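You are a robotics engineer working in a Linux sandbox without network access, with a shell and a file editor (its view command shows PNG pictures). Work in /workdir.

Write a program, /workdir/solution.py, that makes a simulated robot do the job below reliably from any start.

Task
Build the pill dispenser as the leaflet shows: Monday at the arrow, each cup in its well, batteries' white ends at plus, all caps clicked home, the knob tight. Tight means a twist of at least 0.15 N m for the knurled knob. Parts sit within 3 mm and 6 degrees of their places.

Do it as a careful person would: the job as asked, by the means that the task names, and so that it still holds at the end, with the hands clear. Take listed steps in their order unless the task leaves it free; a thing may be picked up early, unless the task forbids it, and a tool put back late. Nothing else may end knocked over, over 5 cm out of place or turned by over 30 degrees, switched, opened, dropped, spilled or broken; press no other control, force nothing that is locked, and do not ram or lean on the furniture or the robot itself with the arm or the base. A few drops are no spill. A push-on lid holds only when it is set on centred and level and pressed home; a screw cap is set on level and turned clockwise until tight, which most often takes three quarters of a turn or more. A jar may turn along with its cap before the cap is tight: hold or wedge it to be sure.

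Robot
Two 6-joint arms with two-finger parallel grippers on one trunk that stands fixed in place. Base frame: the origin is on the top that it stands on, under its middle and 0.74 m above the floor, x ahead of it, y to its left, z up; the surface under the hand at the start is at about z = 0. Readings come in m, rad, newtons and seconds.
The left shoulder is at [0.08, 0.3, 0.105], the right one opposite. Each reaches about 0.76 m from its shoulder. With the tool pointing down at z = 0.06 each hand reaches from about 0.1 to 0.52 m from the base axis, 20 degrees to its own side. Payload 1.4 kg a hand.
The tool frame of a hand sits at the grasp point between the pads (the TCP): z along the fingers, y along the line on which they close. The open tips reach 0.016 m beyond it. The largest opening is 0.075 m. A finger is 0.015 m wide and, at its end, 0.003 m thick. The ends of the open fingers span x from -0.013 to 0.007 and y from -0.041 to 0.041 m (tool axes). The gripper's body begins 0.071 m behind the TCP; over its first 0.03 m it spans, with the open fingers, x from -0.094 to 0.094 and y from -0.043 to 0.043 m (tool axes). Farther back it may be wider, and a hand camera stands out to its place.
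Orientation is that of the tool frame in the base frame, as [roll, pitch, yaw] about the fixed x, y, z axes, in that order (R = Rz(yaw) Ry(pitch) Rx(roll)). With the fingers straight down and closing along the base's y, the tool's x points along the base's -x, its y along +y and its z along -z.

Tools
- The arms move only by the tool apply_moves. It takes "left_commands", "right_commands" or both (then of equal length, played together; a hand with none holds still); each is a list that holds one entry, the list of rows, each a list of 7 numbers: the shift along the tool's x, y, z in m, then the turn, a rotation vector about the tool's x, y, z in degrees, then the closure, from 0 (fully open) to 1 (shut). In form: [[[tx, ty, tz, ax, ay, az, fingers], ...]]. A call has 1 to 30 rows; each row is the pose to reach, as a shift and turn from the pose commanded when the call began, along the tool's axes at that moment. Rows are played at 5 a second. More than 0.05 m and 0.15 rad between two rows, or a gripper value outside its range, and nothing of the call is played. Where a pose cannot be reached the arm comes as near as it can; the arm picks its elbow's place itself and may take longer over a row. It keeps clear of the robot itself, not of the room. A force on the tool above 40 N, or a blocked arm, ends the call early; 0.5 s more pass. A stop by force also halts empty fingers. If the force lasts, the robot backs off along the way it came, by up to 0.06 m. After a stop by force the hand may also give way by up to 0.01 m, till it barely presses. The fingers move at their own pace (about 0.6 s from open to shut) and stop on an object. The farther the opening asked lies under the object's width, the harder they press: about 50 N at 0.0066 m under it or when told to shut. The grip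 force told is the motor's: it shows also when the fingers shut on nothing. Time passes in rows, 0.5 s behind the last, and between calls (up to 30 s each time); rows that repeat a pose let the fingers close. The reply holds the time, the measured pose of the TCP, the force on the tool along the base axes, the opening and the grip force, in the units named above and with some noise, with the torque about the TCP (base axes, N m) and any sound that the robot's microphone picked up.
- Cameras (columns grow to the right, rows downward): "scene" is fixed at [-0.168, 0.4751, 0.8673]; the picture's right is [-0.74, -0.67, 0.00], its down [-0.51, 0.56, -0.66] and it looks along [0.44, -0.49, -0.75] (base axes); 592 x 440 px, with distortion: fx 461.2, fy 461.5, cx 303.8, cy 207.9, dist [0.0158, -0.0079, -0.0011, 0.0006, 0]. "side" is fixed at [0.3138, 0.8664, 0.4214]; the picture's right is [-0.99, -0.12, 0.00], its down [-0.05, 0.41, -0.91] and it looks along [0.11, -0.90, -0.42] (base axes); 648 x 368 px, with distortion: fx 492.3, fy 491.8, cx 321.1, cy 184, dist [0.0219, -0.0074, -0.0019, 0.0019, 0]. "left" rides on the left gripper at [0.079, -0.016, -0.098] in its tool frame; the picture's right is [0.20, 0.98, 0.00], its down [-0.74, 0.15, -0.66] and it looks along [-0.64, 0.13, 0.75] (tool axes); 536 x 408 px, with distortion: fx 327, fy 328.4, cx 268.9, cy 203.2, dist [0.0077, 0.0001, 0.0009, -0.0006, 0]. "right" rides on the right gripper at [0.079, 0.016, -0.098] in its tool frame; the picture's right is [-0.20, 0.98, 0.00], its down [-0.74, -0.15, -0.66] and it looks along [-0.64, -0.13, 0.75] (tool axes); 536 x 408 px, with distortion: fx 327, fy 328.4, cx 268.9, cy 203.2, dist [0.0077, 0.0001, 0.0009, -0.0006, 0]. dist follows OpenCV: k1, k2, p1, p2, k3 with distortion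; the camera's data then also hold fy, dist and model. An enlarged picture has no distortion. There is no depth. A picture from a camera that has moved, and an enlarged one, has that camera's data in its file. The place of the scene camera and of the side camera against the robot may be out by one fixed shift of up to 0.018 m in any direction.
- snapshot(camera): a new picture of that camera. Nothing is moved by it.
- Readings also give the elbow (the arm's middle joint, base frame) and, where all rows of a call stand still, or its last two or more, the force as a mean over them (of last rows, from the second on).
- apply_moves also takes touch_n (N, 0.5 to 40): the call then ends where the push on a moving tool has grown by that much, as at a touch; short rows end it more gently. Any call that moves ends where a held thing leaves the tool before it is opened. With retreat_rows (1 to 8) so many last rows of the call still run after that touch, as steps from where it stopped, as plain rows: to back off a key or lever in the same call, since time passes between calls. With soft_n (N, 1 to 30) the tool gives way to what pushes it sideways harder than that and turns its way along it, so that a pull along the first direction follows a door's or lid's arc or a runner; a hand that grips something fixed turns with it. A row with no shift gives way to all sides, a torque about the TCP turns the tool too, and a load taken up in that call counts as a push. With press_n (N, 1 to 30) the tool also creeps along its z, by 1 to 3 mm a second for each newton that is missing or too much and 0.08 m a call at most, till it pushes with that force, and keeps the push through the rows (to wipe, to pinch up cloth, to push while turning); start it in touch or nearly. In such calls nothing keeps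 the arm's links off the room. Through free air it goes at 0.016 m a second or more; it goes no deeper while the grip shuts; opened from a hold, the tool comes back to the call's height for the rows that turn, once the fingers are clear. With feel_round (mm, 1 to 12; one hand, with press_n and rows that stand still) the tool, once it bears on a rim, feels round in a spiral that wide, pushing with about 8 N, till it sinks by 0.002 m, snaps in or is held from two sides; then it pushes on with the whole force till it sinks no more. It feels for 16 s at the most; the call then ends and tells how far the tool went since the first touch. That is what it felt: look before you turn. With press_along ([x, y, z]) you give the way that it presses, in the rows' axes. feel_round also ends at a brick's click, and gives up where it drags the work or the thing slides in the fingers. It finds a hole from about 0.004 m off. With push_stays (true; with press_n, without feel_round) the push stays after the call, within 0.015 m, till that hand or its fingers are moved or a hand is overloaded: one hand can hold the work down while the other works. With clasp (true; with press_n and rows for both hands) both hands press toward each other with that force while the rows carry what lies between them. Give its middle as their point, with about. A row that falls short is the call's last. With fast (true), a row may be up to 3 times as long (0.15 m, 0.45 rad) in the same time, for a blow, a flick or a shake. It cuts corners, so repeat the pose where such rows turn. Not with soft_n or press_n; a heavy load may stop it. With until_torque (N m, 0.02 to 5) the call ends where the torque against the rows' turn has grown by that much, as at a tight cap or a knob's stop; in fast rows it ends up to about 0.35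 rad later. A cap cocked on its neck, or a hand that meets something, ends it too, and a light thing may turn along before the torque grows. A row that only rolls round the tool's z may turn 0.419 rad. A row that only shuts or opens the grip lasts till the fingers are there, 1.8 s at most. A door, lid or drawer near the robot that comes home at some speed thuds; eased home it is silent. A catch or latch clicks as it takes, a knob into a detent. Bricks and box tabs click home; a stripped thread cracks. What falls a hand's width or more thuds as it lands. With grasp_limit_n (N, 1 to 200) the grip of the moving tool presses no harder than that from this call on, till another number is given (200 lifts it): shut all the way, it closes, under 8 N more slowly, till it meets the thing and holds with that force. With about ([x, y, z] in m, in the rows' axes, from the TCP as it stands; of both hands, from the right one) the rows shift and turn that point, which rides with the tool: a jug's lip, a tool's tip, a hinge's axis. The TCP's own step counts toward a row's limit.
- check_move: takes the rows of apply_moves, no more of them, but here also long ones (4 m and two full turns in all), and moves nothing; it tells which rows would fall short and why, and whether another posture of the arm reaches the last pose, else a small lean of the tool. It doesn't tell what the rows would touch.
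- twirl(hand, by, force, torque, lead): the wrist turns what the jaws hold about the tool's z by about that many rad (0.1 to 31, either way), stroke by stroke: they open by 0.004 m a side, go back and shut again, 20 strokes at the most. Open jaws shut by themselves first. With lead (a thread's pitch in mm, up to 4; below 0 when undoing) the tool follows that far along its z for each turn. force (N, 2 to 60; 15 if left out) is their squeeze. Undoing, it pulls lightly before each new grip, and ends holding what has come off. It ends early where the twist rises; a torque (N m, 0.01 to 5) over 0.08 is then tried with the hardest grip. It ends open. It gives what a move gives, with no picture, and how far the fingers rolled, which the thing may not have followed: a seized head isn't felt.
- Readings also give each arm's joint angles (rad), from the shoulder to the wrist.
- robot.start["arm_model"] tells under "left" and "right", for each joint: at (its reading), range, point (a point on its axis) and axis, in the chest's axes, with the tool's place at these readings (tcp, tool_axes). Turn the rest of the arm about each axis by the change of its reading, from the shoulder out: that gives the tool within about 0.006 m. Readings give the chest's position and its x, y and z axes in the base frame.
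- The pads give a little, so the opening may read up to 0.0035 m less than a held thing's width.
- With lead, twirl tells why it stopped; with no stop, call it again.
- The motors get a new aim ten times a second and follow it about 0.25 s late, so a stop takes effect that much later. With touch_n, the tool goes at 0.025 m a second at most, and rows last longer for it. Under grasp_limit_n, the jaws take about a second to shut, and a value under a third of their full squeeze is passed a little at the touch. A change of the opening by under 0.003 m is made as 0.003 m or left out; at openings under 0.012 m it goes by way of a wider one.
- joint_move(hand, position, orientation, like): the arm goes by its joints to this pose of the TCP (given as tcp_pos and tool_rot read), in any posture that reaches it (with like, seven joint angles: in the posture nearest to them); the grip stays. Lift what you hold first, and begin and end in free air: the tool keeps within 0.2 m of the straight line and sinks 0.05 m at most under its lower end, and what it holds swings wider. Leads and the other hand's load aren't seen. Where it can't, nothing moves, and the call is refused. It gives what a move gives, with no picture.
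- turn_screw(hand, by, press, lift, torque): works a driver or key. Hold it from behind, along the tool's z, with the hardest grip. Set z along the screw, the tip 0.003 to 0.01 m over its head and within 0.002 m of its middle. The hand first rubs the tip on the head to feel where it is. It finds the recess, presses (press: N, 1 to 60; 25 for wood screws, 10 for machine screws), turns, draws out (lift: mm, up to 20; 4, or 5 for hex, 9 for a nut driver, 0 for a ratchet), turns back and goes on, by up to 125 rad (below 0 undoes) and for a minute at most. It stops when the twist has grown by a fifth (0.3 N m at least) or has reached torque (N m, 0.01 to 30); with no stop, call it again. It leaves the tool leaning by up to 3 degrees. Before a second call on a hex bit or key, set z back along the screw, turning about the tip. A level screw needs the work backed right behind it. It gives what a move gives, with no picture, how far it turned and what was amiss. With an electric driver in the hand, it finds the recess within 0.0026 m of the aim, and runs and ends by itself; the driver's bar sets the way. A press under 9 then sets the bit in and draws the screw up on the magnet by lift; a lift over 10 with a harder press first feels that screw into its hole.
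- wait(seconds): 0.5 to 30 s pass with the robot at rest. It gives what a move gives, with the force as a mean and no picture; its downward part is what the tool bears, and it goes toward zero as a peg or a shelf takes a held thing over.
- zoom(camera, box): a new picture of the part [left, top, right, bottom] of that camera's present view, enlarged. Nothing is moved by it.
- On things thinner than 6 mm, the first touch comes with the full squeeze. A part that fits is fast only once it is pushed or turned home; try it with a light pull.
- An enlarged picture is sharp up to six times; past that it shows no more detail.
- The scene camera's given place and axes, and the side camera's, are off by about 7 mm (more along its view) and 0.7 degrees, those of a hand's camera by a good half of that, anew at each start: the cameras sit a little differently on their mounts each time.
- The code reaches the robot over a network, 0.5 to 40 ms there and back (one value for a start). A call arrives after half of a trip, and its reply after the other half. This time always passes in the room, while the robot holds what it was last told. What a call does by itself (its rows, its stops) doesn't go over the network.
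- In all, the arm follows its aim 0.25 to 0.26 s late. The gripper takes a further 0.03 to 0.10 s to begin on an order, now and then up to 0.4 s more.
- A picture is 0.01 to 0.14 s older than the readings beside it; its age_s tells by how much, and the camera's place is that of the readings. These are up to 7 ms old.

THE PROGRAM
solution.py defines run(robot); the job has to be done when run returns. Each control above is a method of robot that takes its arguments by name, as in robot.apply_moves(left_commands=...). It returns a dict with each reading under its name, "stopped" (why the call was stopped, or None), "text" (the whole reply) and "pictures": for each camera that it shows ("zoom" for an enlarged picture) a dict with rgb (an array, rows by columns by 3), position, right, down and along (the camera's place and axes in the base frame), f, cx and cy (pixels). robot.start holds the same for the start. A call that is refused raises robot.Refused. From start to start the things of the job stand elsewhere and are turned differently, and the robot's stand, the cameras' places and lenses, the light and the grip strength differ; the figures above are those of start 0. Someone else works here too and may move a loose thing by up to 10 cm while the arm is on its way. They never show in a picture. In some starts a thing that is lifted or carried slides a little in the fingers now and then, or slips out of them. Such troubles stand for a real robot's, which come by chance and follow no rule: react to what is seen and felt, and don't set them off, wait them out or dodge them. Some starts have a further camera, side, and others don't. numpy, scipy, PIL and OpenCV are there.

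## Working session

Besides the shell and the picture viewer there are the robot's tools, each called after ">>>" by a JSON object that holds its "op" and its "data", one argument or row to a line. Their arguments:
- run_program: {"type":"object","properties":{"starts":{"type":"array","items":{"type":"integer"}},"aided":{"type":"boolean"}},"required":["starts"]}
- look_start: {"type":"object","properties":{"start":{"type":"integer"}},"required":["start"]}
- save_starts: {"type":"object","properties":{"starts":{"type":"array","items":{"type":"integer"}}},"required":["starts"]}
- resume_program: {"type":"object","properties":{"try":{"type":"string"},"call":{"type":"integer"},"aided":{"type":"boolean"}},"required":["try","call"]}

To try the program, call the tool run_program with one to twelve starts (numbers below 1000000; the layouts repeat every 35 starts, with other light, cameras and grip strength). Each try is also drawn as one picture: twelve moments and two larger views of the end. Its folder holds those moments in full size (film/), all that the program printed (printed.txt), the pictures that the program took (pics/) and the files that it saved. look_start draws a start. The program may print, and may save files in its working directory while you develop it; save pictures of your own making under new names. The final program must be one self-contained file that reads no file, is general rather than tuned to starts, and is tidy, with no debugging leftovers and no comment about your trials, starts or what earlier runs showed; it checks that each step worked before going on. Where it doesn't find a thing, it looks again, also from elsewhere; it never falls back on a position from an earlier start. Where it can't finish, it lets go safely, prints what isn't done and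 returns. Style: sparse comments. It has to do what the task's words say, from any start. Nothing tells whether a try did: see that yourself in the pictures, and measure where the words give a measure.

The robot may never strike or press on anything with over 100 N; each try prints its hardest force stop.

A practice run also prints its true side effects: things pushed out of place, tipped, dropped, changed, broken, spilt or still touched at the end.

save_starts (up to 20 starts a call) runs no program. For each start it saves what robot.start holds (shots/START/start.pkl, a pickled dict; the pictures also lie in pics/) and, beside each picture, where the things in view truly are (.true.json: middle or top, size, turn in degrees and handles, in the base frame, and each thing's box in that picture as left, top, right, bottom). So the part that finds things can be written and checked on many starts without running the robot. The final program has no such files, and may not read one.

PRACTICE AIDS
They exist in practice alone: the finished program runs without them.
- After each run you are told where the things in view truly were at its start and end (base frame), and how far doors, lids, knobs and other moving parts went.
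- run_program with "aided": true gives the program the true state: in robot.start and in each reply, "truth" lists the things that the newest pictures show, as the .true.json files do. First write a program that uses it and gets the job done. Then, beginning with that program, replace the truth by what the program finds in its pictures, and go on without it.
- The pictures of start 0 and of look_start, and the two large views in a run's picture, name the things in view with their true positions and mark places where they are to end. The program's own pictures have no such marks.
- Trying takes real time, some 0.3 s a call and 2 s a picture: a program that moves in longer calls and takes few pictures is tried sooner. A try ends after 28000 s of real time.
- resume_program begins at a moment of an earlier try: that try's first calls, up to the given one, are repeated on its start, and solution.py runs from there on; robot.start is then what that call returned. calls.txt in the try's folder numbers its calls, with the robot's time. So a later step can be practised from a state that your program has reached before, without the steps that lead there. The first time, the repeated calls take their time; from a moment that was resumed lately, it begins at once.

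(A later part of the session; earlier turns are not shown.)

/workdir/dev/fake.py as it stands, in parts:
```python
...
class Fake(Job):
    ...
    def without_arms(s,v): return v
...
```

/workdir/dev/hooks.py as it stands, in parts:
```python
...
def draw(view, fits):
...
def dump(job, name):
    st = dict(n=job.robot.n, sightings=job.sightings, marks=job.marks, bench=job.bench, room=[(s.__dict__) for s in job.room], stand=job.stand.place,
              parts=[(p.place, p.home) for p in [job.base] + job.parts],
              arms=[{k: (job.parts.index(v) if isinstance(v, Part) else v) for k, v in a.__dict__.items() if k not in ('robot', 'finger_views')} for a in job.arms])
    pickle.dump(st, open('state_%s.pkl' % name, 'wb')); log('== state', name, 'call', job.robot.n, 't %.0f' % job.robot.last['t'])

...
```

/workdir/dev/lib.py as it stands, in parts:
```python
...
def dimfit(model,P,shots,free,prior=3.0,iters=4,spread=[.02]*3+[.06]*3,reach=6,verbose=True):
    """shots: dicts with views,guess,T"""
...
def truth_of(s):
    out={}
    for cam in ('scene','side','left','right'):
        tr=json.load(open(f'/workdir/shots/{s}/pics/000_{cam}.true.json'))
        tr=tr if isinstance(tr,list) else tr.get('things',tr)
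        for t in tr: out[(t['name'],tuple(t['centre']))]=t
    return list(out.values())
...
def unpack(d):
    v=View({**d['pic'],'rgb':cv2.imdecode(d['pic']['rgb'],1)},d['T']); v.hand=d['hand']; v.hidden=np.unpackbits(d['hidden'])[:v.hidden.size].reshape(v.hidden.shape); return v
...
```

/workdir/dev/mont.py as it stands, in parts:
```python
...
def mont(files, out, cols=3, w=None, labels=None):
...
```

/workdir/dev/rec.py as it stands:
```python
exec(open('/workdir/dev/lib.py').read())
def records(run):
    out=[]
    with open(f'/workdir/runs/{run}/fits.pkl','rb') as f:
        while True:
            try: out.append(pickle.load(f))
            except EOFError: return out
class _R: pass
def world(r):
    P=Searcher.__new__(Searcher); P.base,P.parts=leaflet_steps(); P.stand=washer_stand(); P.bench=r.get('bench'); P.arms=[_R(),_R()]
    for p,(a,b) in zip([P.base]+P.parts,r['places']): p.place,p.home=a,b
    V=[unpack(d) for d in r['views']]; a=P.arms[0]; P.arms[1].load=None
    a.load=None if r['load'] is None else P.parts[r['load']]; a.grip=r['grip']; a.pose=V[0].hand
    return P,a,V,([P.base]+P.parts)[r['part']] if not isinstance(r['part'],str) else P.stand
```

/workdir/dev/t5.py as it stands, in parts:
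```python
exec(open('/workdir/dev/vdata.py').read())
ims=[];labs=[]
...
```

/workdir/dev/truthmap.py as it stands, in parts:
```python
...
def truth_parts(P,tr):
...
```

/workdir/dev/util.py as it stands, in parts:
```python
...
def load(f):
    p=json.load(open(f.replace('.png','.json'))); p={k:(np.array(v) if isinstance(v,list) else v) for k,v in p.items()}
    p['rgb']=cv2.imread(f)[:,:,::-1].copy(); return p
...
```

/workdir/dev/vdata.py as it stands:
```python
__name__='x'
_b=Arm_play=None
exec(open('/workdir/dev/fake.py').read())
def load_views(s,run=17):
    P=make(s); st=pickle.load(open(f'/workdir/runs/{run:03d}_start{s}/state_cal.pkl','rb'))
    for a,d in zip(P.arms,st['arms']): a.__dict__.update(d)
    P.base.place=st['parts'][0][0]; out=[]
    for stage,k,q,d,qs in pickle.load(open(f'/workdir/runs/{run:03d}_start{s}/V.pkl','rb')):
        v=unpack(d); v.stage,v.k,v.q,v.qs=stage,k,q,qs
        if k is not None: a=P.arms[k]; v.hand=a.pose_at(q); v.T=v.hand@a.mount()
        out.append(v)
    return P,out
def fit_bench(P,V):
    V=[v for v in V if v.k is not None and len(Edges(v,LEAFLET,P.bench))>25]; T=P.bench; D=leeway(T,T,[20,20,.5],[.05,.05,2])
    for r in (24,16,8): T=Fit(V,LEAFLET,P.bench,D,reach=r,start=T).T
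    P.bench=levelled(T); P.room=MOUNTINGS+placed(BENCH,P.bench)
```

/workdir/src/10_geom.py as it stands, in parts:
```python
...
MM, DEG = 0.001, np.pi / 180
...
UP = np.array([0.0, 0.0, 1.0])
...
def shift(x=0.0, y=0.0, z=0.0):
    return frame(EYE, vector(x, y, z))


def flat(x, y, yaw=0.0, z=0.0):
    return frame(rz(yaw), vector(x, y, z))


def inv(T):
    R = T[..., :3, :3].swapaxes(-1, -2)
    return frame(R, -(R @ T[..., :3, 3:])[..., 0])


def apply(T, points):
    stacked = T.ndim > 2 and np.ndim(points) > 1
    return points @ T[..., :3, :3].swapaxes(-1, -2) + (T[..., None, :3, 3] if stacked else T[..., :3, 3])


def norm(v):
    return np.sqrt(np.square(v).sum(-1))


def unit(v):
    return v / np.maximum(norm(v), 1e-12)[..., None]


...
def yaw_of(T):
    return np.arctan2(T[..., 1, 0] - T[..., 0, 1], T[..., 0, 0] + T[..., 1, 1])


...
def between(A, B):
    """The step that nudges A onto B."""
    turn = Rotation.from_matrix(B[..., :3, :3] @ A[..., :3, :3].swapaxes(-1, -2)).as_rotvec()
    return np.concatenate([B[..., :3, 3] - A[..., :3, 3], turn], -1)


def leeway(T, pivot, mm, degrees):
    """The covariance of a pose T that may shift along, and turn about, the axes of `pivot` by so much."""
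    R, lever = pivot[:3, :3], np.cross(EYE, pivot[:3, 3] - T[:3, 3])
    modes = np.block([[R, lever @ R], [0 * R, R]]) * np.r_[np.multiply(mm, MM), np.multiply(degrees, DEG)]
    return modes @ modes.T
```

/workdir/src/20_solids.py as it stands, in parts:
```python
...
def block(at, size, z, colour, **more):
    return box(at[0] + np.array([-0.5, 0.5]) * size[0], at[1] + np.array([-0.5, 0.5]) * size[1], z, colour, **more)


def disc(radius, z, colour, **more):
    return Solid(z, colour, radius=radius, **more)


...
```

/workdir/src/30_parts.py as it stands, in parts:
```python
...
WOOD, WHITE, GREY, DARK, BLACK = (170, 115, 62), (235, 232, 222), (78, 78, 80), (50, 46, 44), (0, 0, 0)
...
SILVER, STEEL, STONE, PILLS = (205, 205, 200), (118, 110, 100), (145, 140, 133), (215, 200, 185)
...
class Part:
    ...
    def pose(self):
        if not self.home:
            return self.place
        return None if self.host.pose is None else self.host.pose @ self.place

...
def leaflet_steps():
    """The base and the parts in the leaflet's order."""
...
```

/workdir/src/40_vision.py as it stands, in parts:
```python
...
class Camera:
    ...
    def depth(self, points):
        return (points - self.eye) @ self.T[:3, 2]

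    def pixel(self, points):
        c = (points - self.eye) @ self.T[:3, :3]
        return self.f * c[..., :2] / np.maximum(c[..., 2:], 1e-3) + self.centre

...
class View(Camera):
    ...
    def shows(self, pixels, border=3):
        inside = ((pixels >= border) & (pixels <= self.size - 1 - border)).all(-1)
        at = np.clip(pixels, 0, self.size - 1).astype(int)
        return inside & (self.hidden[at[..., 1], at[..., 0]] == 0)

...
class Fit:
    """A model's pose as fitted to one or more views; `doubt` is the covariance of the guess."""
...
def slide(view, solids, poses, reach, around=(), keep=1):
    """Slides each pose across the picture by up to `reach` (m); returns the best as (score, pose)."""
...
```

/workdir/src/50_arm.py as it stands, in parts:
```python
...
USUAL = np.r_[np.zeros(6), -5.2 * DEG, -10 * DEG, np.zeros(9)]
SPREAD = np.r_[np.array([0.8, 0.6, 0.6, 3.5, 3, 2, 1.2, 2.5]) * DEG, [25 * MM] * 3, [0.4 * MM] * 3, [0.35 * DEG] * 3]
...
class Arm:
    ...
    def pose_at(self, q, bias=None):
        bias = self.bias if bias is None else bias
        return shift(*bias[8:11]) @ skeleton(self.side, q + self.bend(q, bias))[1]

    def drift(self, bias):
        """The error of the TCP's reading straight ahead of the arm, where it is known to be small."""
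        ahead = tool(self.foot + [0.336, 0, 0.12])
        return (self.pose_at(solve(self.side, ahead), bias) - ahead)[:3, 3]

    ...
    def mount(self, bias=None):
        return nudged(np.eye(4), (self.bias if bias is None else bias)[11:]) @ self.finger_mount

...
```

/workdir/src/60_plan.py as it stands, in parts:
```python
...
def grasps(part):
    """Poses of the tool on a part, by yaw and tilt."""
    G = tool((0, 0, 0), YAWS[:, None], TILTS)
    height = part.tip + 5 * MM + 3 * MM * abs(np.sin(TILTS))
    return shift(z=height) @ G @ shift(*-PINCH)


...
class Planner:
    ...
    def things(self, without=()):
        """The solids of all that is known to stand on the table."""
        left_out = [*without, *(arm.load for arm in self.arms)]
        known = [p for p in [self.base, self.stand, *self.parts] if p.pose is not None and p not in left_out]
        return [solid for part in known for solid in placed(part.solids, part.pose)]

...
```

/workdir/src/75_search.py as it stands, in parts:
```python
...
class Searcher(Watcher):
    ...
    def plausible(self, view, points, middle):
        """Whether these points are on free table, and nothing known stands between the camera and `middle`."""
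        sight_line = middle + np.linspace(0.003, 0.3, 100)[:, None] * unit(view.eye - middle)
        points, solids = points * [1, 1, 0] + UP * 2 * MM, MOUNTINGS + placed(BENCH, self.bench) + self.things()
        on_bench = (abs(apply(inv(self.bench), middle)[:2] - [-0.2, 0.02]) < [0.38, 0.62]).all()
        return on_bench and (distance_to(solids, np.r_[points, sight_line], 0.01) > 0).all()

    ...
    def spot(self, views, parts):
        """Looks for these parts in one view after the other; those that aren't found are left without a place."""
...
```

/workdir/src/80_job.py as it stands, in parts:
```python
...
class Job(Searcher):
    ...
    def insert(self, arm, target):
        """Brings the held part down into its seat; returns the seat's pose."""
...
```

```bash
cd /workdir && grep -E "right|heard|stopped" runs/019_start3/log.txt; cd runs/019_start3; python - <<'E'
import cv2,numpy as np,sys
sys.path.insert(0,'/workdir/dev'); from mont import mont
a=cv2.imread('a.png'); g=(255*(a/255.)**0.5).astype(np.uint8)
mont([g,cv2.imread('scene.png')],'/workdir/v/a.png',2,750)
E
```

```text
right_tcp_pos: [0.4359, -0.5581, 0.0271]
right_tool_rot: [-3.11, 0.419, 2.943]
right_force: [-0.9, 0.5, 0.8]
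right_mean force: [-0.74, 0.88, 0.61]
right_torque: [-0.05, 0.03, -0.03]
right_finger_gap: 0.0391
right_gripper_force: 12.7
right_joint angles: [-0.616, 0.543, 0.0, 1.532, 0.667, 1.435, -0.382]
right_elbow: [0.188, -0.39, 0.3312]
right joints allow a turn about the tool's z of: [2.443, -1.571]
```

View /workdir/v/a.png

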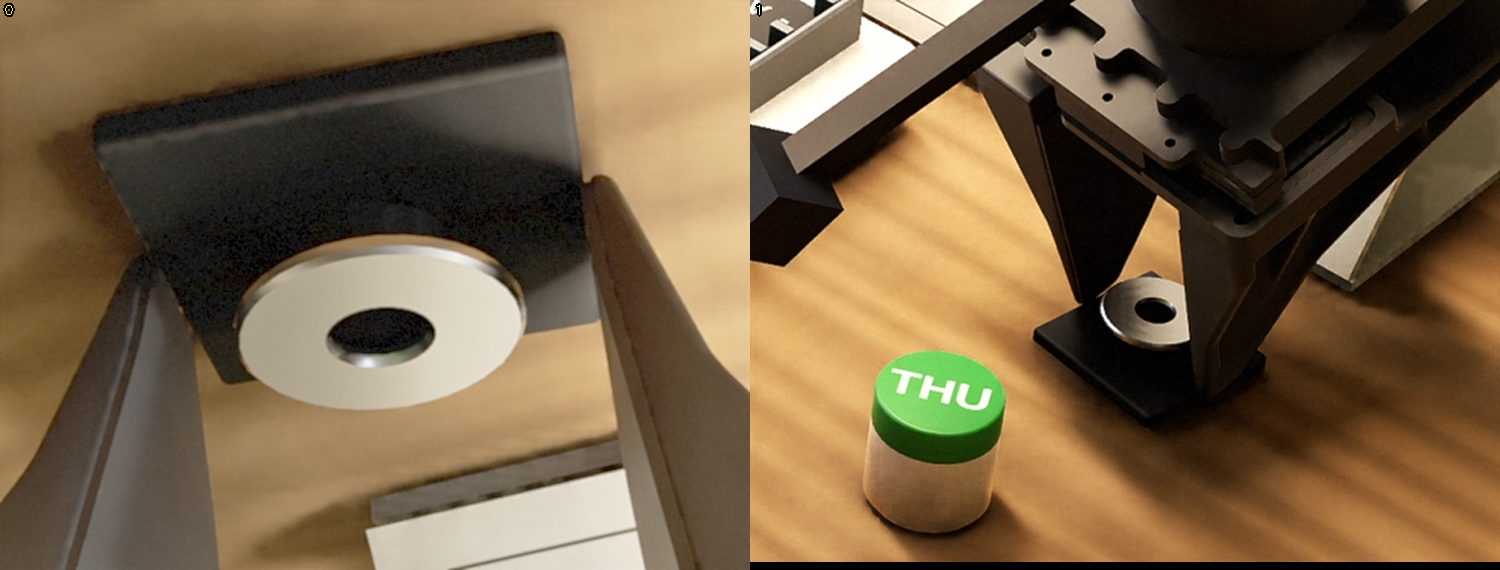

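```bash
cd /workdir && cat > dev/t6.py <<'E'
exec(open('/workdir/dev/rec.py').read())
def model(P): return [block((0,0),(P['w'],P['w']),(0,P['h']),DARK,fillet=P['f'],edges='sf'),disc(5,(P['h'],12),DARK,edges=''),disc(P['r'],(12,14),STEEL,bore=P['b'],edges='s',fillet=0.3)]
P0=dict(w=40.,h=4.,f=0.8,r=13.,b=4.5)
shots=[]
for run in ['018_start3','018_start12','018_start25']:
    for r in records(run):
        if r['kind']!='refit' or r['load'] is not None: continue
        P,a,V,part=world(r)
        if part.name!='washer' or r['score']<0.3: continue
        Vs=[V]
        if run=='018_start3': Vs.append([unpack(pickle.load(open('runs/019_start3/a.pkl','rb')))])
        for V in Vs:
            T0=r['T']@shift(z=-0.012); S=model(P0); res=[]
            for dz in (-6,-3,0,3,6,9):
                ray=unit(T0[:3,3]+UP*0.013-V[0].eye); T1=shift(*(ray/ray[2]*dz*MM))@T0
                T=slide(V[0],S,T1@flat(0,0,np.arange(0,90,5)*DEG),0.004)[0][1]
                D=leeway(T,V[0].hand,[.6]*3,[.6]*3)+leeway(T,T,[10,10,8],[.1,.1,5])
                f=Fit(V,S,T,D,(),12); f=Fit(V,S,T,D,(),6,f.T); res.append(f)
            print(run,r['n'],' '.join('%.2f:%.1f'%(f.score,f.T[2,3]*1000) for f in res))
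            f=max(res,key=lambda f:f.score); shots.append(dict(views=V,guess=f.T,T=f.T,spread=[.02]*3+[.01,.01,.1]))
P1=dimfit(model,P0,shots,['w','h','f','b'])
print([round(s['T'][2,3]*1000,1) for s in shots])
mont([draw(s['views'][0],[s['fit']]) for s in shots],'v/a.png',3,480)
E
export OMP_NUM_THREADS=1 OPENBLAS_NUM_THREADS=1; python dev/t6.py
```

```text
018_start3 168 0.73:1.2 0.73:1.2 0.73:1.2 0.73:1.2 0.73:1.2 0.73:1.2
018_start3 168 0.71:1.4 0.72:1.4 0.72:1.4 0.71:1.4 0.56:1.9 0.32:3.5
018_start12 160 0.75:0.9 0.75:1.0 0.75:1.0 0.75:1.0 0.75:1.0 0.75:1.0
018_start12 167 0.30:-3.6 0.29:-3.1 0.44:-0.4 0.37:0.6 0.34:4.7 0.28:1.8
018_start25 149 0.73:5.1 0.74:5.2 0.72:5.2 0.73:5.2 0.72:5.2 0.72:5.2
0 score 0.666 min 0.40 maxstep 0.55
1 score 0.655 min 0.30 maxstep 0.06
2 score 0.659 min 0.29 maxstep 0.06
3 score 0.654 min 0.29 maxstep 0.06
w=40.17, h=3.70(0.2), f=0.12(0.2), b=4.70
[np.float64(0.2), np.float64(0.8), np.float64(0.3), np.float64(-0.4), np.float64(4.2)]
```

View /workdir/v/a.png

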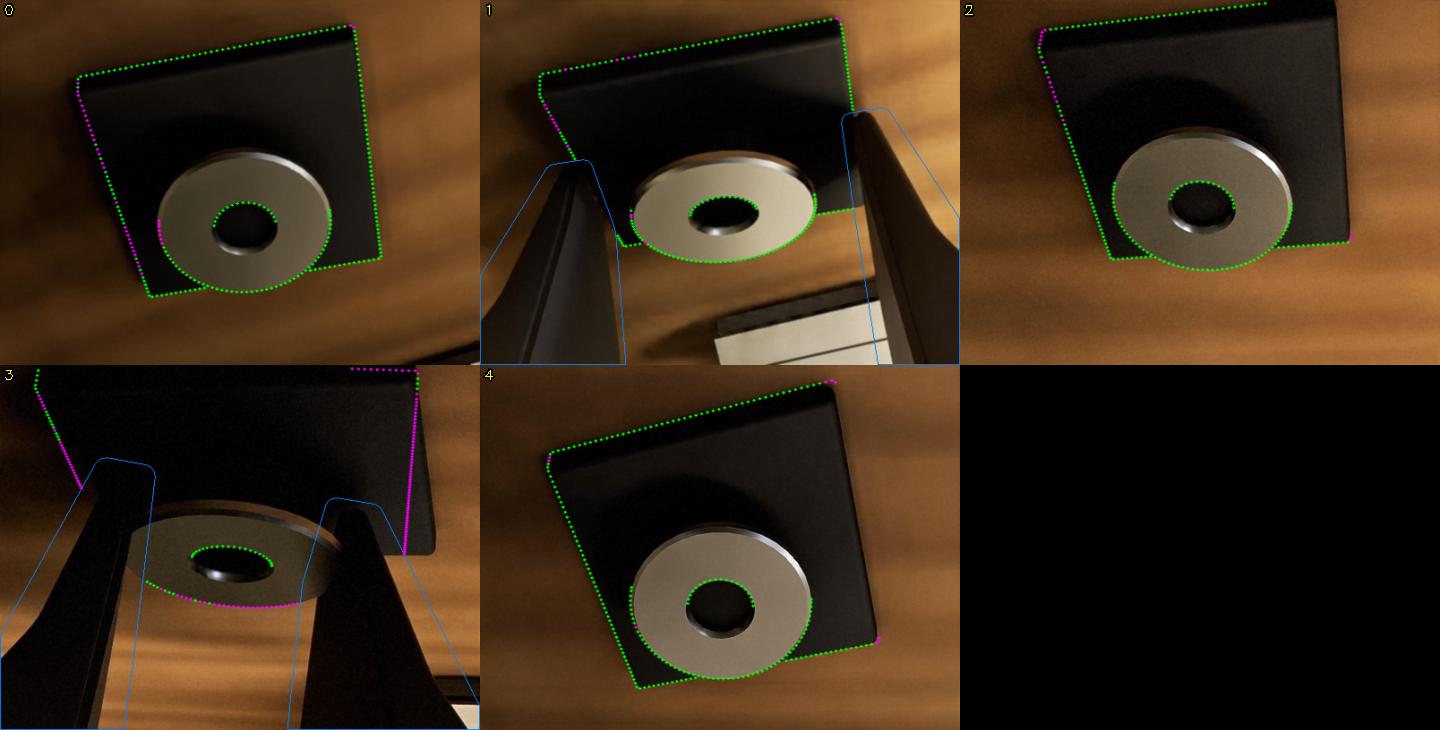

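```bash
cd /workdir && tail -5 runs/019_start3/log.txt; cat > dev/t6.py <<'E'
exec(open('/workdir/dev/rec.py').read())
v=unpack(pickle.load(open('runs/019_start3/a.pkl','rb'))); print(v.hand*[1,1,1,1000]); print(apply(v.hand,np.array([[0,0,.016],[0,0,.011]]))*1000)
b,p=leaflet_steps(); w=p[13]; print(w.tip, grasps(w)[9,7]*[1,1,1,1000])
r=[r for r in records('018_start3') if r['n']==168][0]; print(r['T']*[1,1,1,1000], r['args'])
E
python dev/t6.py
```

```text
chest axes: [[1.0, 0.0, 0.0], [0.0, 1.0, 0.0], [0.0, 0.0, 1.0]]
[[-0.92  0.2   0.33  0.44]
 [ 0.19  0.98 -0.06 -0.55]
 [-0.34  0.01 -0.94  0.02]
 [ 0.    0.    0.    1.  ]]
[[  -0.9202    0.2043    0.3339  438.1073]
 [   0.1938    0.9789   -0.0648 -546.693 ]
 [  -0.3401    0.0051   -0.9404   24.1464]
 [   0.        0.        0.     1000.    ]]
[[ 443.45   -547.7301    9.1004]
 [ 441.7804 -547.406    13.8023]]
-0.002 [[  -0.       -1.        0.       -0.    ]
 [  -0.9397    0.        0.342    -3.7622]
 [  -0.342     0.       -0.9397   14.3627]
 [   0.        0.        0.     1000.    ]]
[[   0.2025   -0.9793   -0.0009  442.5323]
 [   0.9793    0.2025    0.0008 -547.7455]
 [  -0.0006   -0.0011    1.       12.6801]
 [   0.        0.        0.     1000.    ]] (array([[ 0.2025, -0.9793,  0.    ,  0.4395],
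       [ 0.9793,  0.2025,  0.    , -0.5472],
       [ 0.    ,  0.    ,  1.    ,  0.012 ],
       [ 0.    ,  0.    ,  0.    ,  1.    ]]), 6, 0.01)
```

```bash
cd /workdir && cat > dev/t7.py <<'E'
exec(open('/workdir/dev/vdata.py').read())
def learn(self, loss):
    who, marks, q, seen, doubts = map(np.array, zip(*self.sightings))
    whiten = np.linalg.inv(np.linalg.cholesky(doubts))
    def misses(x):
        poses, drifts = np.empty_like(seen), []
        for k, arm in enumerate(self.arms):
            bias = USUAL + SPREAD * x[17 * k:17 * k + 17]
            poses[who == k] = arm.pose_at(q[who == k], bias) @ arm.mount(bias) @ seen[who == k]
            drifts += list(arm.drift(bias) / (2.5 * MM))
        off = (whiten @ between(flat(*x[34:].reshape(-1, 3)[marks].T), poses)[..., None])[...,0]
        self.raw=norm(off); self.zs=poses[:,2,3]
        off = off * np.sqrt(np.log1p(norm(off)**2/9)*9/(norm(off)**2+1e-12))[:,None]
        return np.r_[off.ravel(), x[:34], drifts]
    start = [(arm.bias - USUAL) / SPREAD for arm in self.arms] + [np.r_[T[:2, 3], yaw_of(T)] for _, T in self.marks]
    misses(np.concatenate(start)); print('   before z',np.percentile(self.zs*1000,[0,10,50,90,100]).round(1),'raw',np.percentile(self.raw,[50,90,100]).round(1))
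    best = least_squares(misses, np.concatenate(start), method='lm', x_scale='jac', max_nfev=3000)
    misses(best.x); print('   after z',np.percentile(self.zs*1000,[0,10,50,90,100]).round(1),'raw',np.percentile(self.raw,[50,90,100]).round(1),best.nfev)
    print('   x',best.x[:17].round(1),'\n    ',best.x[17:34].round(1))
    for k, arm in enumerate(self.arms): arm.bias = USUAL + SPREAD * best.x[17 * k:17 * k + 17]
    self.marks = [(name, flat(*x)) for (name, _), x in zip(self.marks, best.x[34:].reshape(-1, 3))]
for s in map(int,sys.argv[1:]):
    P,V=load_views(s); fit_bench(P,V); tr={p:p.place for p in P.parts}; real={p for p,t in truth_parts(P,truth_of(s))}
    st=pickle.load(open(f'/workdir/runs/017_start{s}/state_cal.pkl','rb')); P.sightings,P.marks=st['sightings'],st['marks']
    want=[p for p in P.parts if p.name!='washer']+[P.stand]; tr[P.stand]=tr[P.parts[13]]; P.parts[13].place=None
    V=[v for v in V if v.k is not None]
    def views():
        for v in V:
            for a,q in zip(P.arms,v.qs): a.q=q
            USED.append(v); yield P.without_arms(v)
    USED=[]; P.spot(views(),want)
    err=lambda:[round(min(norm((p.place-tr[o])[:2,3]) for o in want if o.name==p.name)*1000) for p in want if p in real]
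    print(s,'err',err()); t0=time.time(); n0=len(P.marks); names=[]
    for p in want:
        P.marks.append((p.name,p.place))
        for v in USED:
            if v.shows(v.pixel(apply(p.pose,p.corners))).mean()>0.9 and (v.depth(p.pose[:3,3])>0.1) and P.plausible(v,np.zeros((0,3)),p.pose[:3,3]+UP*(p.height+.002)):
                around=P.things([p]); r=slide(v,p.solids,[p.pose],0.02,around)
                if not r: continue
                T=r[0][1]; D=leeway(T,v.T,[3]*3,[1.5]*3)+leeway(T,T,[10,10,10],[.5,.5,10])
                f=Fit([v],p.solids,T,D,around,6)
                if f.score>0.55 and f.count>20:
                    P.sightings.append((v.k,len(P.marks)-1,v.q,inv(v.T)@f.T,f.doubt+leeway(f.T,v.hand,[.4]*3,[.12]*3)+leeway(f.T,f.T,[.3,.3,.3],[.1]*3))); names.append(p.name)
    print('   sightings',len(names),'%.0fs'%(time.time()-t0)); learn(P,None)
    for p,(n,T) in zip(want,P.marks[n0:]): p.place=T
    print('  err',err(),'%.0fs'%(time.time()-t0))
    z=P.zs[-len(names):]; print('   z by part',{n[:5]:round(np.mean(z[np.array(names)==n])*1000,1) for n in dict.fromkeys(names)}.items().__str__().replace('np.float64',''))
E
export OMP_NUM_THREADS=1 OPENBLAS_NUM_THREADS=1; python dev/t7.py 3 4 7 9 > /tmp/a.txt 2>&1 & python dev/t7.py 11 18 19 26 > /tmp/b.txt 2>&1; wait; cat /tmp/a.txt /tmp/b.txt | tr -d "'()"
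```

```text
3 err [4, 7, 10, 2, 4, 5, 4, 2, 6, 8, 5, 1, 2, 10]
   sightings 49 4s
   before z [-4.9 -3.5 -0.4  1.8  6.9] raw [ 1.9  6.3 12.5]
   after z [-4.5 -3.1  0.   2.1  6.7] raw [ 1.3  2.6 12.1] 18
   x [ 0.9  0.1  0.4 -1.   0.7 -0.3  0.7  0.4 -0.6 -0.1  0.1 -0.8 -0.7  0.5 -0.6 -0.3  0.5] 
     [ 0.1 -0.6 -0.1  1.4 -0.1 -0.6 -0.1  2.   0.8 -0.  -0.2  0.   0.6  0.3  0.1  0.2 -0.5]
  err [1, 6, 10, 3, 4, 5, 5, 4, 2, 9, 8, 3, 4, 7] 9s
   z by part dict_items[batte, 1.4, Wedne, 3.6, Tuesd, 2.0, Monda, -1.7, Sunda, 0.2, Satur, -0.9, Frida, 1.2, Thurs, -3.1, cover, 1.0, knob, -3.4, windo, 1.5, washe, -2.7]
4 err [3, 4, 3, 4, 2, 7, 2, 4, 4, 4, 4, 3, 3, 7]
   sightings 35 1s
   before z [-7.  -4.  -1.5  1.3  4.6] raw [1.7 3.9 5.3]
   after z [-6.5 -4.  -1.5  1.6  4.7] raw [1.3 2.9 4.4] 12
   x [ 0.2  0.4  0.2 -0.5  0.6  0.1  0.1  0.7 -0.3 -0.1  0.1  1.6 -0.7 -0.4  0.4  1.1  0.5] 
     [ 0.1  0.6  0.   0.1  0.2  0.2  0.2  0.1  0.  -0.  -0.   0.6  1.  -0.1  0.2  0.1 -0.7]
  err [1, 2, 2, 2, 1, 6, 2, 1, 2, 4, 3, 1, 3, 5] 3s
   z by part dict_items[batte, 1.8, alarm, -4.4, cup w, -3.0, Wedne, 4.7, Tuesd, 2.5, Monda, -1.7, Sunda, -0.6, Satur, -1.9, Frida, 0.5, Thurs, -2.7, cover, -1.8, knob, -5.7, windo, -1.6, washe, -4.9]
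7 err [5, 3, 4, 3, 2, 5, 3, 2, 2, 3, 3, 1, 1, 2]
   sightings 30 1s
   before z [-6.  -4.3 -1.   0.3  2.7] raw [1.3 2.5 3.7]
   after z [-6.  -4.1 -0.7  0.5  2.7] raw [1.2 2.4 3.1] 8
   x [-0.  -0.2  0.6 -0.1  0.5  0.3  0.3  0.8 -0.  -0.1  0.1  1.2 -0.6 -0.1  0.2  0.4  0.4] 
     [-0.1  0.3 -0.2  0.7  0.2  0.8  0.2  0.6  0.4 -0.  -0.1  0.2  0.7  0.3  0.1  0.2 -0.4]
  err [4, 2, 4, 1, 1, 5, 2, 1, 1, 3, 2, 0, 1, 2] 2s
   z by part dict_items[batte, 1.0, cup w, -1.9, Wedne, 1.2, Tuesd, 2.7, Monda, -1.7, Sunda, -0.6, Satur, -1.7, Frida, -1.5, Thurs, -4.0, cover, -0.0, windo, -1.3, washe, -5.2]
9 err [4, 3, 10, 4, 2, 1, 2, 1, 3, 2, 2, 1, 3, 1]
   sightings 40 3s
   before z [-6.4 -3.8 -1.2  0.4  7.1] raw [1.8 3.8 6.1]
   after z [-6.4 -3.7 -0.8  0.4  7.5] raw [1.1 2.5 3.2] 10
   x [ 0.7  1.2  0.   1.1  0.7 -0.   0.8  0.9  0.6 -0.   0.  -0.4 -0.9  0.4  0.4  0.8  0.7] 
     [-0.2  0.9  0.5  0.3 -0.1 -1.1 -0.1  1.5  0.3 -0.   0.1  1.8  0.1  0.2  0.6  0.8 -0.4]
  err [4, 4, 10, 5, 1, 2, 5, 1, 1, 3, 2, 1, 2, 0] 6s
   z by part dict_items[batte, 7.5, cup w, -1.2, Wedne, 1.1, Tuesd, 0.2, Monda, -1.8, Sunda, -0.7, Satur, 1.4, Frida, -2.4, Thurs, -2.5, cover, -1.4, windo, -2.5, washe, -4.3]
11 err [4, 13, 14, 3, 12, 13, 20, 13, 14, 12, 9, 12, 15, 13]
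   sightings 46 4s
   before z [-5.8 -4.  -1.   1.6  7.3] raw [ 2.2  9.6 32.6]
   after z [-4.8 -3.5 -0.7  2.8  7.3] raw [ 1.   2.5 18.4] 32
   x [ 1.2 -2.1 -1.7  1.   0.8  0.5 -0.5 -1.   0.3  0.3 -0.6  1.  -1.  -0.7  0.2  2.7  1. ] 
     [-2.3 -0.1 -0.1 -0.5  0.2 -0.4  0.5  1.1 -0.2  0.2  0.   1.  -0.4  0.5 -0.1  1.2 -0.2]
  err [11, 13, 11, 7, 12, 14, 7, 11, 12, 14, 8, 11, 17, 15] 12s
   z by part dict_items[batte, 2.9, alarm, -3.8, cup w, -2.2, Wedne, 3.7, Tuesd, 3.1, Monda, -1.7, Sunda, -1.3, Satur, -2.4, Frida, -0.8, Thurs, -3.7, cover, 0.2, knob, -2.7, windo, -2.7, washe, -3.9]
18 err [3, 3, 4, 2, 3, 8, 1, 3, 3, 4, 3, 3, 4, 6]
   sightings 52 2s
   before z [-9.5 -4.6 -1.   1.3  5.2] raw [ 2.1  6.9 25.6]
   after z [-9.4 -4.2 -0.6  1.6  5.5] raw [1.4 2.9 4. ] 11
   x [ 0.1 -0.   0.1  0.6 -0.1 -0.5  0.5  0.3  0.4  0.  -0.1 -0.4  0.4  0.4 -0.4  1.1 -0.2] 
     [ 0.4 -0.4  1.   0.4  0.4 -0.4  0.6  0.1  0.3  0.1  0.  -0.4  0.4  0.  -0.   0.1 -0.3]
  err [4, 3, 4, 4, 3, 6, 3, 2, 2, 2, 1, 1, 3, 8] 4s
   z by part dict_items[batte, 1.0, cup w, 0.5, Wedne, 1.9, Tuesd, 3.0, Monda, -0.4, Sunda, -0.3, Satur, -1.0, Frida, -1.9, Thurs, -3.2, cover, -1.9, knob, -9.4, windo, 0.8, washe, -3.7]
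19 err [3, 2, 3, 6, 3, 6, 3, 7, 7, 8, 8, 4, 5, 8, 7]
   sightings 26 1s
   before z [-7.3 -3.7 -1.   0.9  8.3] raw [1.8 4.1 6.3]
   after z [-7.3 -3.3 -0.3  1.3  9.6] raw [1.6 2.7 3.9] 16
   x [-0.4  0.4  0.3 -1.5  0.3  1.2  0.1  0.6 -0.8 -0.   0.2 -0.  -0.1  0.2 -0.7  0.3 -0.1] 
     [ 0.5  0.4  0.3  0.8  0.6 -0.2  0.2  0.5  0.4  0.1 -0.   0.2  1.3  0.1 -0.7 -0.3 -0.9]
  err [1, 1, 4, 6, 2, 1, 1, 3, 2, 8, 3, 2, 5, 8, 5] 4s
   z by part dict_items[batte, -0.7, alarm, -3.3, cup w, -2.5, Wedne, 9.6, Tuesd, 4.5, Monda, 2.1, Sunda, -1.9, Frida, 2.3, Thurs, -1.6, windo, -3.2, washe, -3.6]
26 err [5, 18, 5, 5, 5, 3, 3, 2, 0, 7, 4, 1, 3, 8]
   sightings 55 4s
   before z [-8.1 -4.8 -1.3  0.9  9.4] raw [ 2.3  4.2 16.2]
   after z [-7.2 -4.1 -0.6  2.1  9.1] raw [1.4 2.8 3.9] 17
   x [-0.2  1.8 -0.   0.2 -0.1  0.1  0.2  1.9  0.1  0.1  0.1  2.  -1.1  0.8  0.   1.   0.8] 
     [-0.2  0.1  0.3 -0.6  0.  -0.2 -0.6  0.7 -0.3 -0.   0.1  1.6  1.1 -0.6 -0.9 -0.2 -0.9]
  err [3, 5, 5, 3, 1, 5, 4, 4, 3, 5, 4, 3, 4, 3] 6s
   z by part dict_items[batte, 4.5, alarm, -5.4, cup w, -2.8, Wedne, 5.1, Tuesd, 5.3, Monda, -1.6, Sunda, 0.1, Satur, -1.6, Frida, -3.0, Thurs, -3.2, cover, -0.9, knob, -0.3, windo, 1.0, washe, -3.2]
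```

```bash
cd /workdir; ls; wc -l src/*.py dev/*.py; cat src/10_geom.py src/20_solids.py
```

```text
dev
pics
runs
shots
solution.py
src
start0
v
   120 src/10_geom.py
   151 src/20_solids.py
   151 src/30_parts.py
   243 src/40_vision.py
   222 src/50_arm.py
   244 src/60_plan.py
   114 src/70_watch.py
   181 src/75_search.py
   121 src/80_job.py
    49 dev/ba0.py
   114 dev/base0.py
    16 dev/basemodel.py
    15 dev/benches.py
    31 dev/e1.py
    35 dev/e2.py
    41 dev/e3.py
    21 dev/e4.py
    51 dev/fake.py
    64 dev/hooks.py
    31 dev/k0.py
     9 dev/lay.py
    92 dev/lib.py
    14 dev/mont.py
     2 dev/pack.py
    19 dev/plan_test.py
    14 dev/rec.py
    15 dev/t.py
    34 dev/t1.py
     7 dev/t2.py
    21 dev/t3.py
    25 dev/t4.py
    17 dev/t5.py
     4 dev/t6.py
    47 dev/t7.py
    40 dev/trace.py
    18 dev/truthmap.py
    25 dev/util.py
    16 dev/vdata.py
    17 dev/x1.py
     9 dev/x10.py
   114 dev/x2.py
    32 dev/x3.py
    25 dev/x4.py
    20 dev/x5.py
    18 dev/x6.py
    24 dev/x7.py
    21 dev/x8.py
    44 dev/x9.py
  2758 total
"""Builds the weekly pill dispenser in the order of its leaflet.

Every part has a small solid model. The hand cameras fit these models to the edges in their pictures, so that a held
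part is steered against its seat as one camera sees both, whatever the error of the arm's own readings.
"""
import copy
import itertools
from functools import partial

import cv2
import numpy as np
from scipy.optimize import least_squares, linear_sum_assignment
from scipy.sparse.csgraph import shortest_path
from scipy.spatial import ConvexHull
from scipy.spatial.transform import Rotation

MM, DEG = 0.001, np.pi / 180
EYE = np.eye(3)
UP = np.array([0.0, 0.0, 1.0])


class Trouble(Exception):
    """A step did not go as meant."""


class NoWay(Trouble):
    """The arm can't get there."""


class Lost(Trouble):
    """A part is not where it was."""

    def __init__(self, part):
        super().__init__(f'the {part.name} is not where it was')
        self.part = part


# ---------------------------------------------------------------- geometry (on single poses or stacks of them)

def about_axis(axis, angle):
    R, i, j = np.zeros(np.shape(angle) + (3, 3)), (axis + 1) % 3, (axis + 2) % 3
    R[..., axis, axis] = 1
    R[..., i, i] = R[..., j, j] = np.cos(angle)
    R[..., j, i], R[..., i, j] = np.sin(angle), -np.sin(angle)
    return R


rx, ry, rz = (partial(about_axis, axis) for axis in range(3))


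def vector(*parts):
    return np.stack(np.broadcast_arrays(*parts), -1).astype(float)


def frame(R=EYE, p=(0, 0, 0)):
    T = np.zeros(np.broadcast_shapes(np.shape(R)[:-2], np.shape(p)[:-1]) + (4, 4))
    T[..., :3, :3], T[..., :3, 3], T[..., 3, 3] = R, p, 1
    return T


def shift(x=0.0, y=0.0, z=0.0):
    return frame(EYE, vector(x, y, z))


def flat(x, y, yaw=0.0, z=0.0):
    return frame(rz(yaw), vector(x, y, z))


def inv(T):
    R = T[..., :3, :3].swapaxes(-1, -2)
    return frame(R, -(R @ T[..., :3, 3:])[..., 0])


def apply(T, points):
    stacked = T.ndim > 2 and np.ndim(points) > 1
    return points @ T[..., :3, :3].swapaxes(-1, -2) + (T[..., None, :3, 3] if stacked else T[..., :3, 3])


def norm(v):
    return np.sqrt(np.square(v).sum(-1))


def unit(v):
    return v / np.maximum(norm(v), 1e-12)[..., None]


def wrap(angle, period=2 * np.pi):
    return (angle + period / 2) % period - period / 2


def yaw_of(T):
    return np.arctan2(T[..., 1, 0] - T[..., 0, 1], T[..., 0, 0] + T[..., 1, 1])


def lean_of(T):
    return np.arccos(np.clip(T[..., 2, 2], -1, 1))


def levelled(T, z=0.0):
    return flat(T[0, 3], T[1, 3], yaw_of(T), z)


def nudged(T, step):
    """T after a shift step[:3] and a turn step[3:] about its origin, both in the outer axes."""
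    return frame(Rotation.from_rotvec(step[..., 3:]).as_matrix() @ T[..., :3, :3], T[..., :3, 3] + step[..., :3])


def between(A, B):
    """The step that nudges A onto B."""
    turn = Rotation.from_matrix(B[..., :3, :3] @ A[..., :3, :3].swapaxes(-1, -2)).as_rotvec()
    return np.concatenate([B[..., :3, 3] - A[..., :3, 3], turn], -1)


def leeway(T, pivot, mm, degrees):
    """The covariance of a pose T that may shift along, and turn about, the axes of `pivot` by so much."""
    R, lever = pivot[:3, :3], np.cross(EYE, pivot[:3, 3] - T[:3, 3])
    modes = np.block([[R, lever @ R], [0 * R, R]]) * np.r_[np.multiply(mm, MM), np.multiply(degrees, DEG)]
    return modes @ modes.T


# ---------------------------------------------------------------- solids

class Solid:
    """A convex prism, a cylinder or a tube along the z of its own frame, sized in mm. Without a colour it is clear."""

    def __init__(self, z, colour, outline=None, radius=0.0, bore=0.0, at=(0, 0), R=EYE, fillet=0.0, edges='sfc'):
        self.z = np.array(z, float) * MM
        self.colour = None if colour is None else np.array(colour, float)
        self.radius, self.bore, self.fillet = radius * MM, bore * MM, fillet * MM
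        self.T = frame(R, np.r_[at, 0][:3] * MM)
        self.edges = edges  # which to look for: s silhouettes, f the foot's rim, c creases
        self.outline = None if outline is None else np.array(outline, float) * MM
        if outline is not None:
            self.sides = np.roll(self.outline, -1, 0) - self.outline
            self.normals = np.c_[unit(self.sides)[:, ::-1] * [1, -1], np.zeros(len(outline))]
            self.offsets = (self.normals[:, :2] * self.outline).sum(1)
        ring = self.radius * rz(np.arange(16) * np.pi / 8)[:, :2, 0] if outline is None else self.outline
        self.corners = np.concatenate([np.c_[ring, np.full(len(ring), height)] for height in self.z])
        self.reach = norm(ring).max()

    def distance(self, points):
        if self.outline is None:
            out = norm(points[..., :2])
            aside = np.maximum(out - self.radius, self.bore - out) if self.bore else out - self.radius
        else:
            aside = (points @ self.normals.T - self.offsets).max(-1)
        above = np.maximum(points[..., 2] - self.z[1], self.z[0] - points[..., 2])
        return np.where((aside > 0) & (above > 0), np.hypot(aside, above), np.maximum(aside, above))

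    def hit(self, eye, rays):
        """Where rays enter the solid (inf if never), and whether they enter by an end face."""
        with np.errstate(divide='ignore', invalid='ignore'):
            a, b = (self.z[:, None] - eye[2]) / rays[:, 2]
            face, leave = np.minimum(a, b), np.maximum(a, b)
            if self.outline is None:
                near, far = self.crossing(eye, rays, self.radius)
            else:
                slope = rays @ self.normals.T
                t = (self.offsets - self.normals @ eye) / slope
                near, far = np.where(slope < 0, t, -np.inf).max(1), np.where(slope >= 0, t, np.inf).min(1)
            enter = np.maximum(face, near)
            if self.bore:
                near, exit_ = self.crossing(eye, rays, self.bore)
                enter = np.where((near < enter) & (enter < exit_), exit_, enter)
            return np.where((enter < np.minimum(leave, far)) & (enter > 0), enter, np.inf), enter == face

    @staticmethod
    def crossing(eye, rays, radius):
        a, b = (rays[:, :2] ** 2).sum(1), rays[:, :2] @ eye[:2]
        root = np.sqrt(b * b - a * (eye[:2] @ eye[:2] - radius ** 2))
        return (-b - root) / a, (-b + root) / a

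    def rims(self, eye, spacing):
        """Points on the edges that face the eye: as if sharp, as rounded, and their directions."""
        pieces = []

        def add(points, along, one, other):
            pieces.append(np.stack(np.broadcast_arrays(points, along, one, other)))

        def line(a, b, one, other):
            n = int(norm(b - a) / spacing + 0.6)
            add(a + (np.arange(n)[:, None] + 0.5) / max(n, 1) * (b - a), unit(b - a), one, other)

        if self.outline is None:
            for radius, sign in ((self.radius, 1), (self.bore, -1)):
                n = max(int(2 * np.pi * radius / spacing), 8) if radius else 0
                a = (np.arange(n) + 0.3) * 2 * np.pi / max(n, 1)
                out = np.c_[np.cos(a), np.sin(a), 0 * a]
                for z, end in zip(self.z, (-UP, UP)):
                    add(out * radius + UP * z, np.cross(UP, out), end, out * sign)
        else:
            for k, (corner, side) in enumerate(zip(self.outline, self.sides)):
                for z, end in zip(self.z, (-UP, UP)):
                    line(np.r_[corner, z], np.r_[corner + side, z], end, self.normals[k])
                line(np.r_[corner, self.z[0]], np.r_[corner, self.z[1]], self.normals[k - 1], self.normals[k])
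        sharp, along, one, other = np.concatenate(pieces, 1)
        facing = ((eye - sharp) * one).sum(1) > 0, ((eye - sharp) * other).sum(1) > 0
        crease = facing[0] & facing[1]
        wanted = np.where(one[:, 2] < 0, 'f' in self.edges, 's' in self.edges)
        keep = (facing[0] != facing[1]) & wanted | crease & ('c' in self.edges) & (along[:, 2] == 0)
        outward = unit(np.cross(along, eye - sharp))
        outward *= np.sign((outward * (one + other)).sum(1))[:, None]
        outward[crease] = unit(one + other)[crease]
        found = [np.stack([sharp, sharp + self.fillet * (outward - one - other), along])[:, keep]]
        if self.outline is None and 's' in self.edges and norm(eye[:2]) > self.radius:
            pieces.clear()
            for sign in (-1, 1):
                a = np.arctan2(eye[1], eye[0]) + sign * np.arccos(self.radius / norm(eye[:2]))
                foot = self.radius * np.array([np.cos(a), np.sin(a), 0])
                line(foot + UP * (self.z[0] + self.fillet), foot + UP * (self.z[1] - self.fillet), UP, UP)
            found.append(np.concatenate(pieces, 1)[[0, 0, 1]])
        return np.concatenate(found, 1)


class Dome(Solid):
    """The upper half of an ellipsoid that stands on z[0]."""

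    def to_ball(self, eye):
        scale = np.array([self.radius, self.radius, np.ptp(self.z)])
        return (eye - UP * self.z[0]) / scale, scale

    def hit(self, eye, rays):
        eye, scale = self.to_ball(eye)
        a, b = ((rays / scale) ** 2).sum(1), rays / scale @ eye
        with np.errstate(invalid='ignore'):
            enter = (-b - np.sqrt(b * b - a * (eye @ eye - 1))) / a
            return np.where(enter > 0, enter, np.inf), enter < 0

    def rims(self, eye, spacing):
        eye, scale = self.to_ball(eye)
        across = unit(np.cross(eye, [0.6, 0.8, 0.0]))
        a = np.arange(0, 2 * np.pi, spacing / self.radius)[:, None]
        out = np.cos(a) * across + np.sin(a) * np.cross(unit(eye), across)
        points = (eye / (eye @ eye) + out * np.sqrt(max(1 - 1 / (eye @ eye), 0))) * scale + UP * self.z[0]
        return np.stack([points, points, unit(np.cross(eye, out) * scale)])[:, points[:, 2] > self.z[0]]


def box(x, y, z, colour, **more):
    a, b = (x[1] - x[0]) / 2, (y[1] - y[0]) / 2
    return Solid(z, colour, [(-a, -b), (a, -b), (a, b), (-a, b)], at=(np.mean(x), np.mean(y)), **more)


def block(at, size, z, colour, **more):
    return box(at[0] + np.array([-0.5, 0.5]) * size[0], at[1] + np.array([-0.5, 0.5]) * size[1], z, colour, **more)


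def disc(radius, z, colour, **more):
    return Solid(z, colour, radius=radius, **more)


def placed(solids, T):
    copies = [copy.copy(solid) for solid in solids]
    for solid in copies:
        solid.T = T @ solid.T
    return copies


def distance_to(solids, points, limit):
    """How far each point is from the nearest solid, up to a limit."""
    shape, points = points.shape[:-1], points.reshape(-1, 3)
    least = np.full(len(points), float(limit))
    x, y, z = np.ascontiguousarray(points.T)
    for solid in solids:
        corners = apply(solid.T, solid.corners)
        low, high = corners.min(0) - limit, corners.max(0) + limit
        near = np.flatnonzero((z < high[2]) & (y > low[1]) & (y < high[1]) & (x > low[0]) & (x < high[0]))
        if len(near):
            least[near] = np.minimum(least[near], solid.distance((points[near] - solid.T[:3, 3]) @ solid.T[:3, :3]))
    return least.reshape(shape)
```

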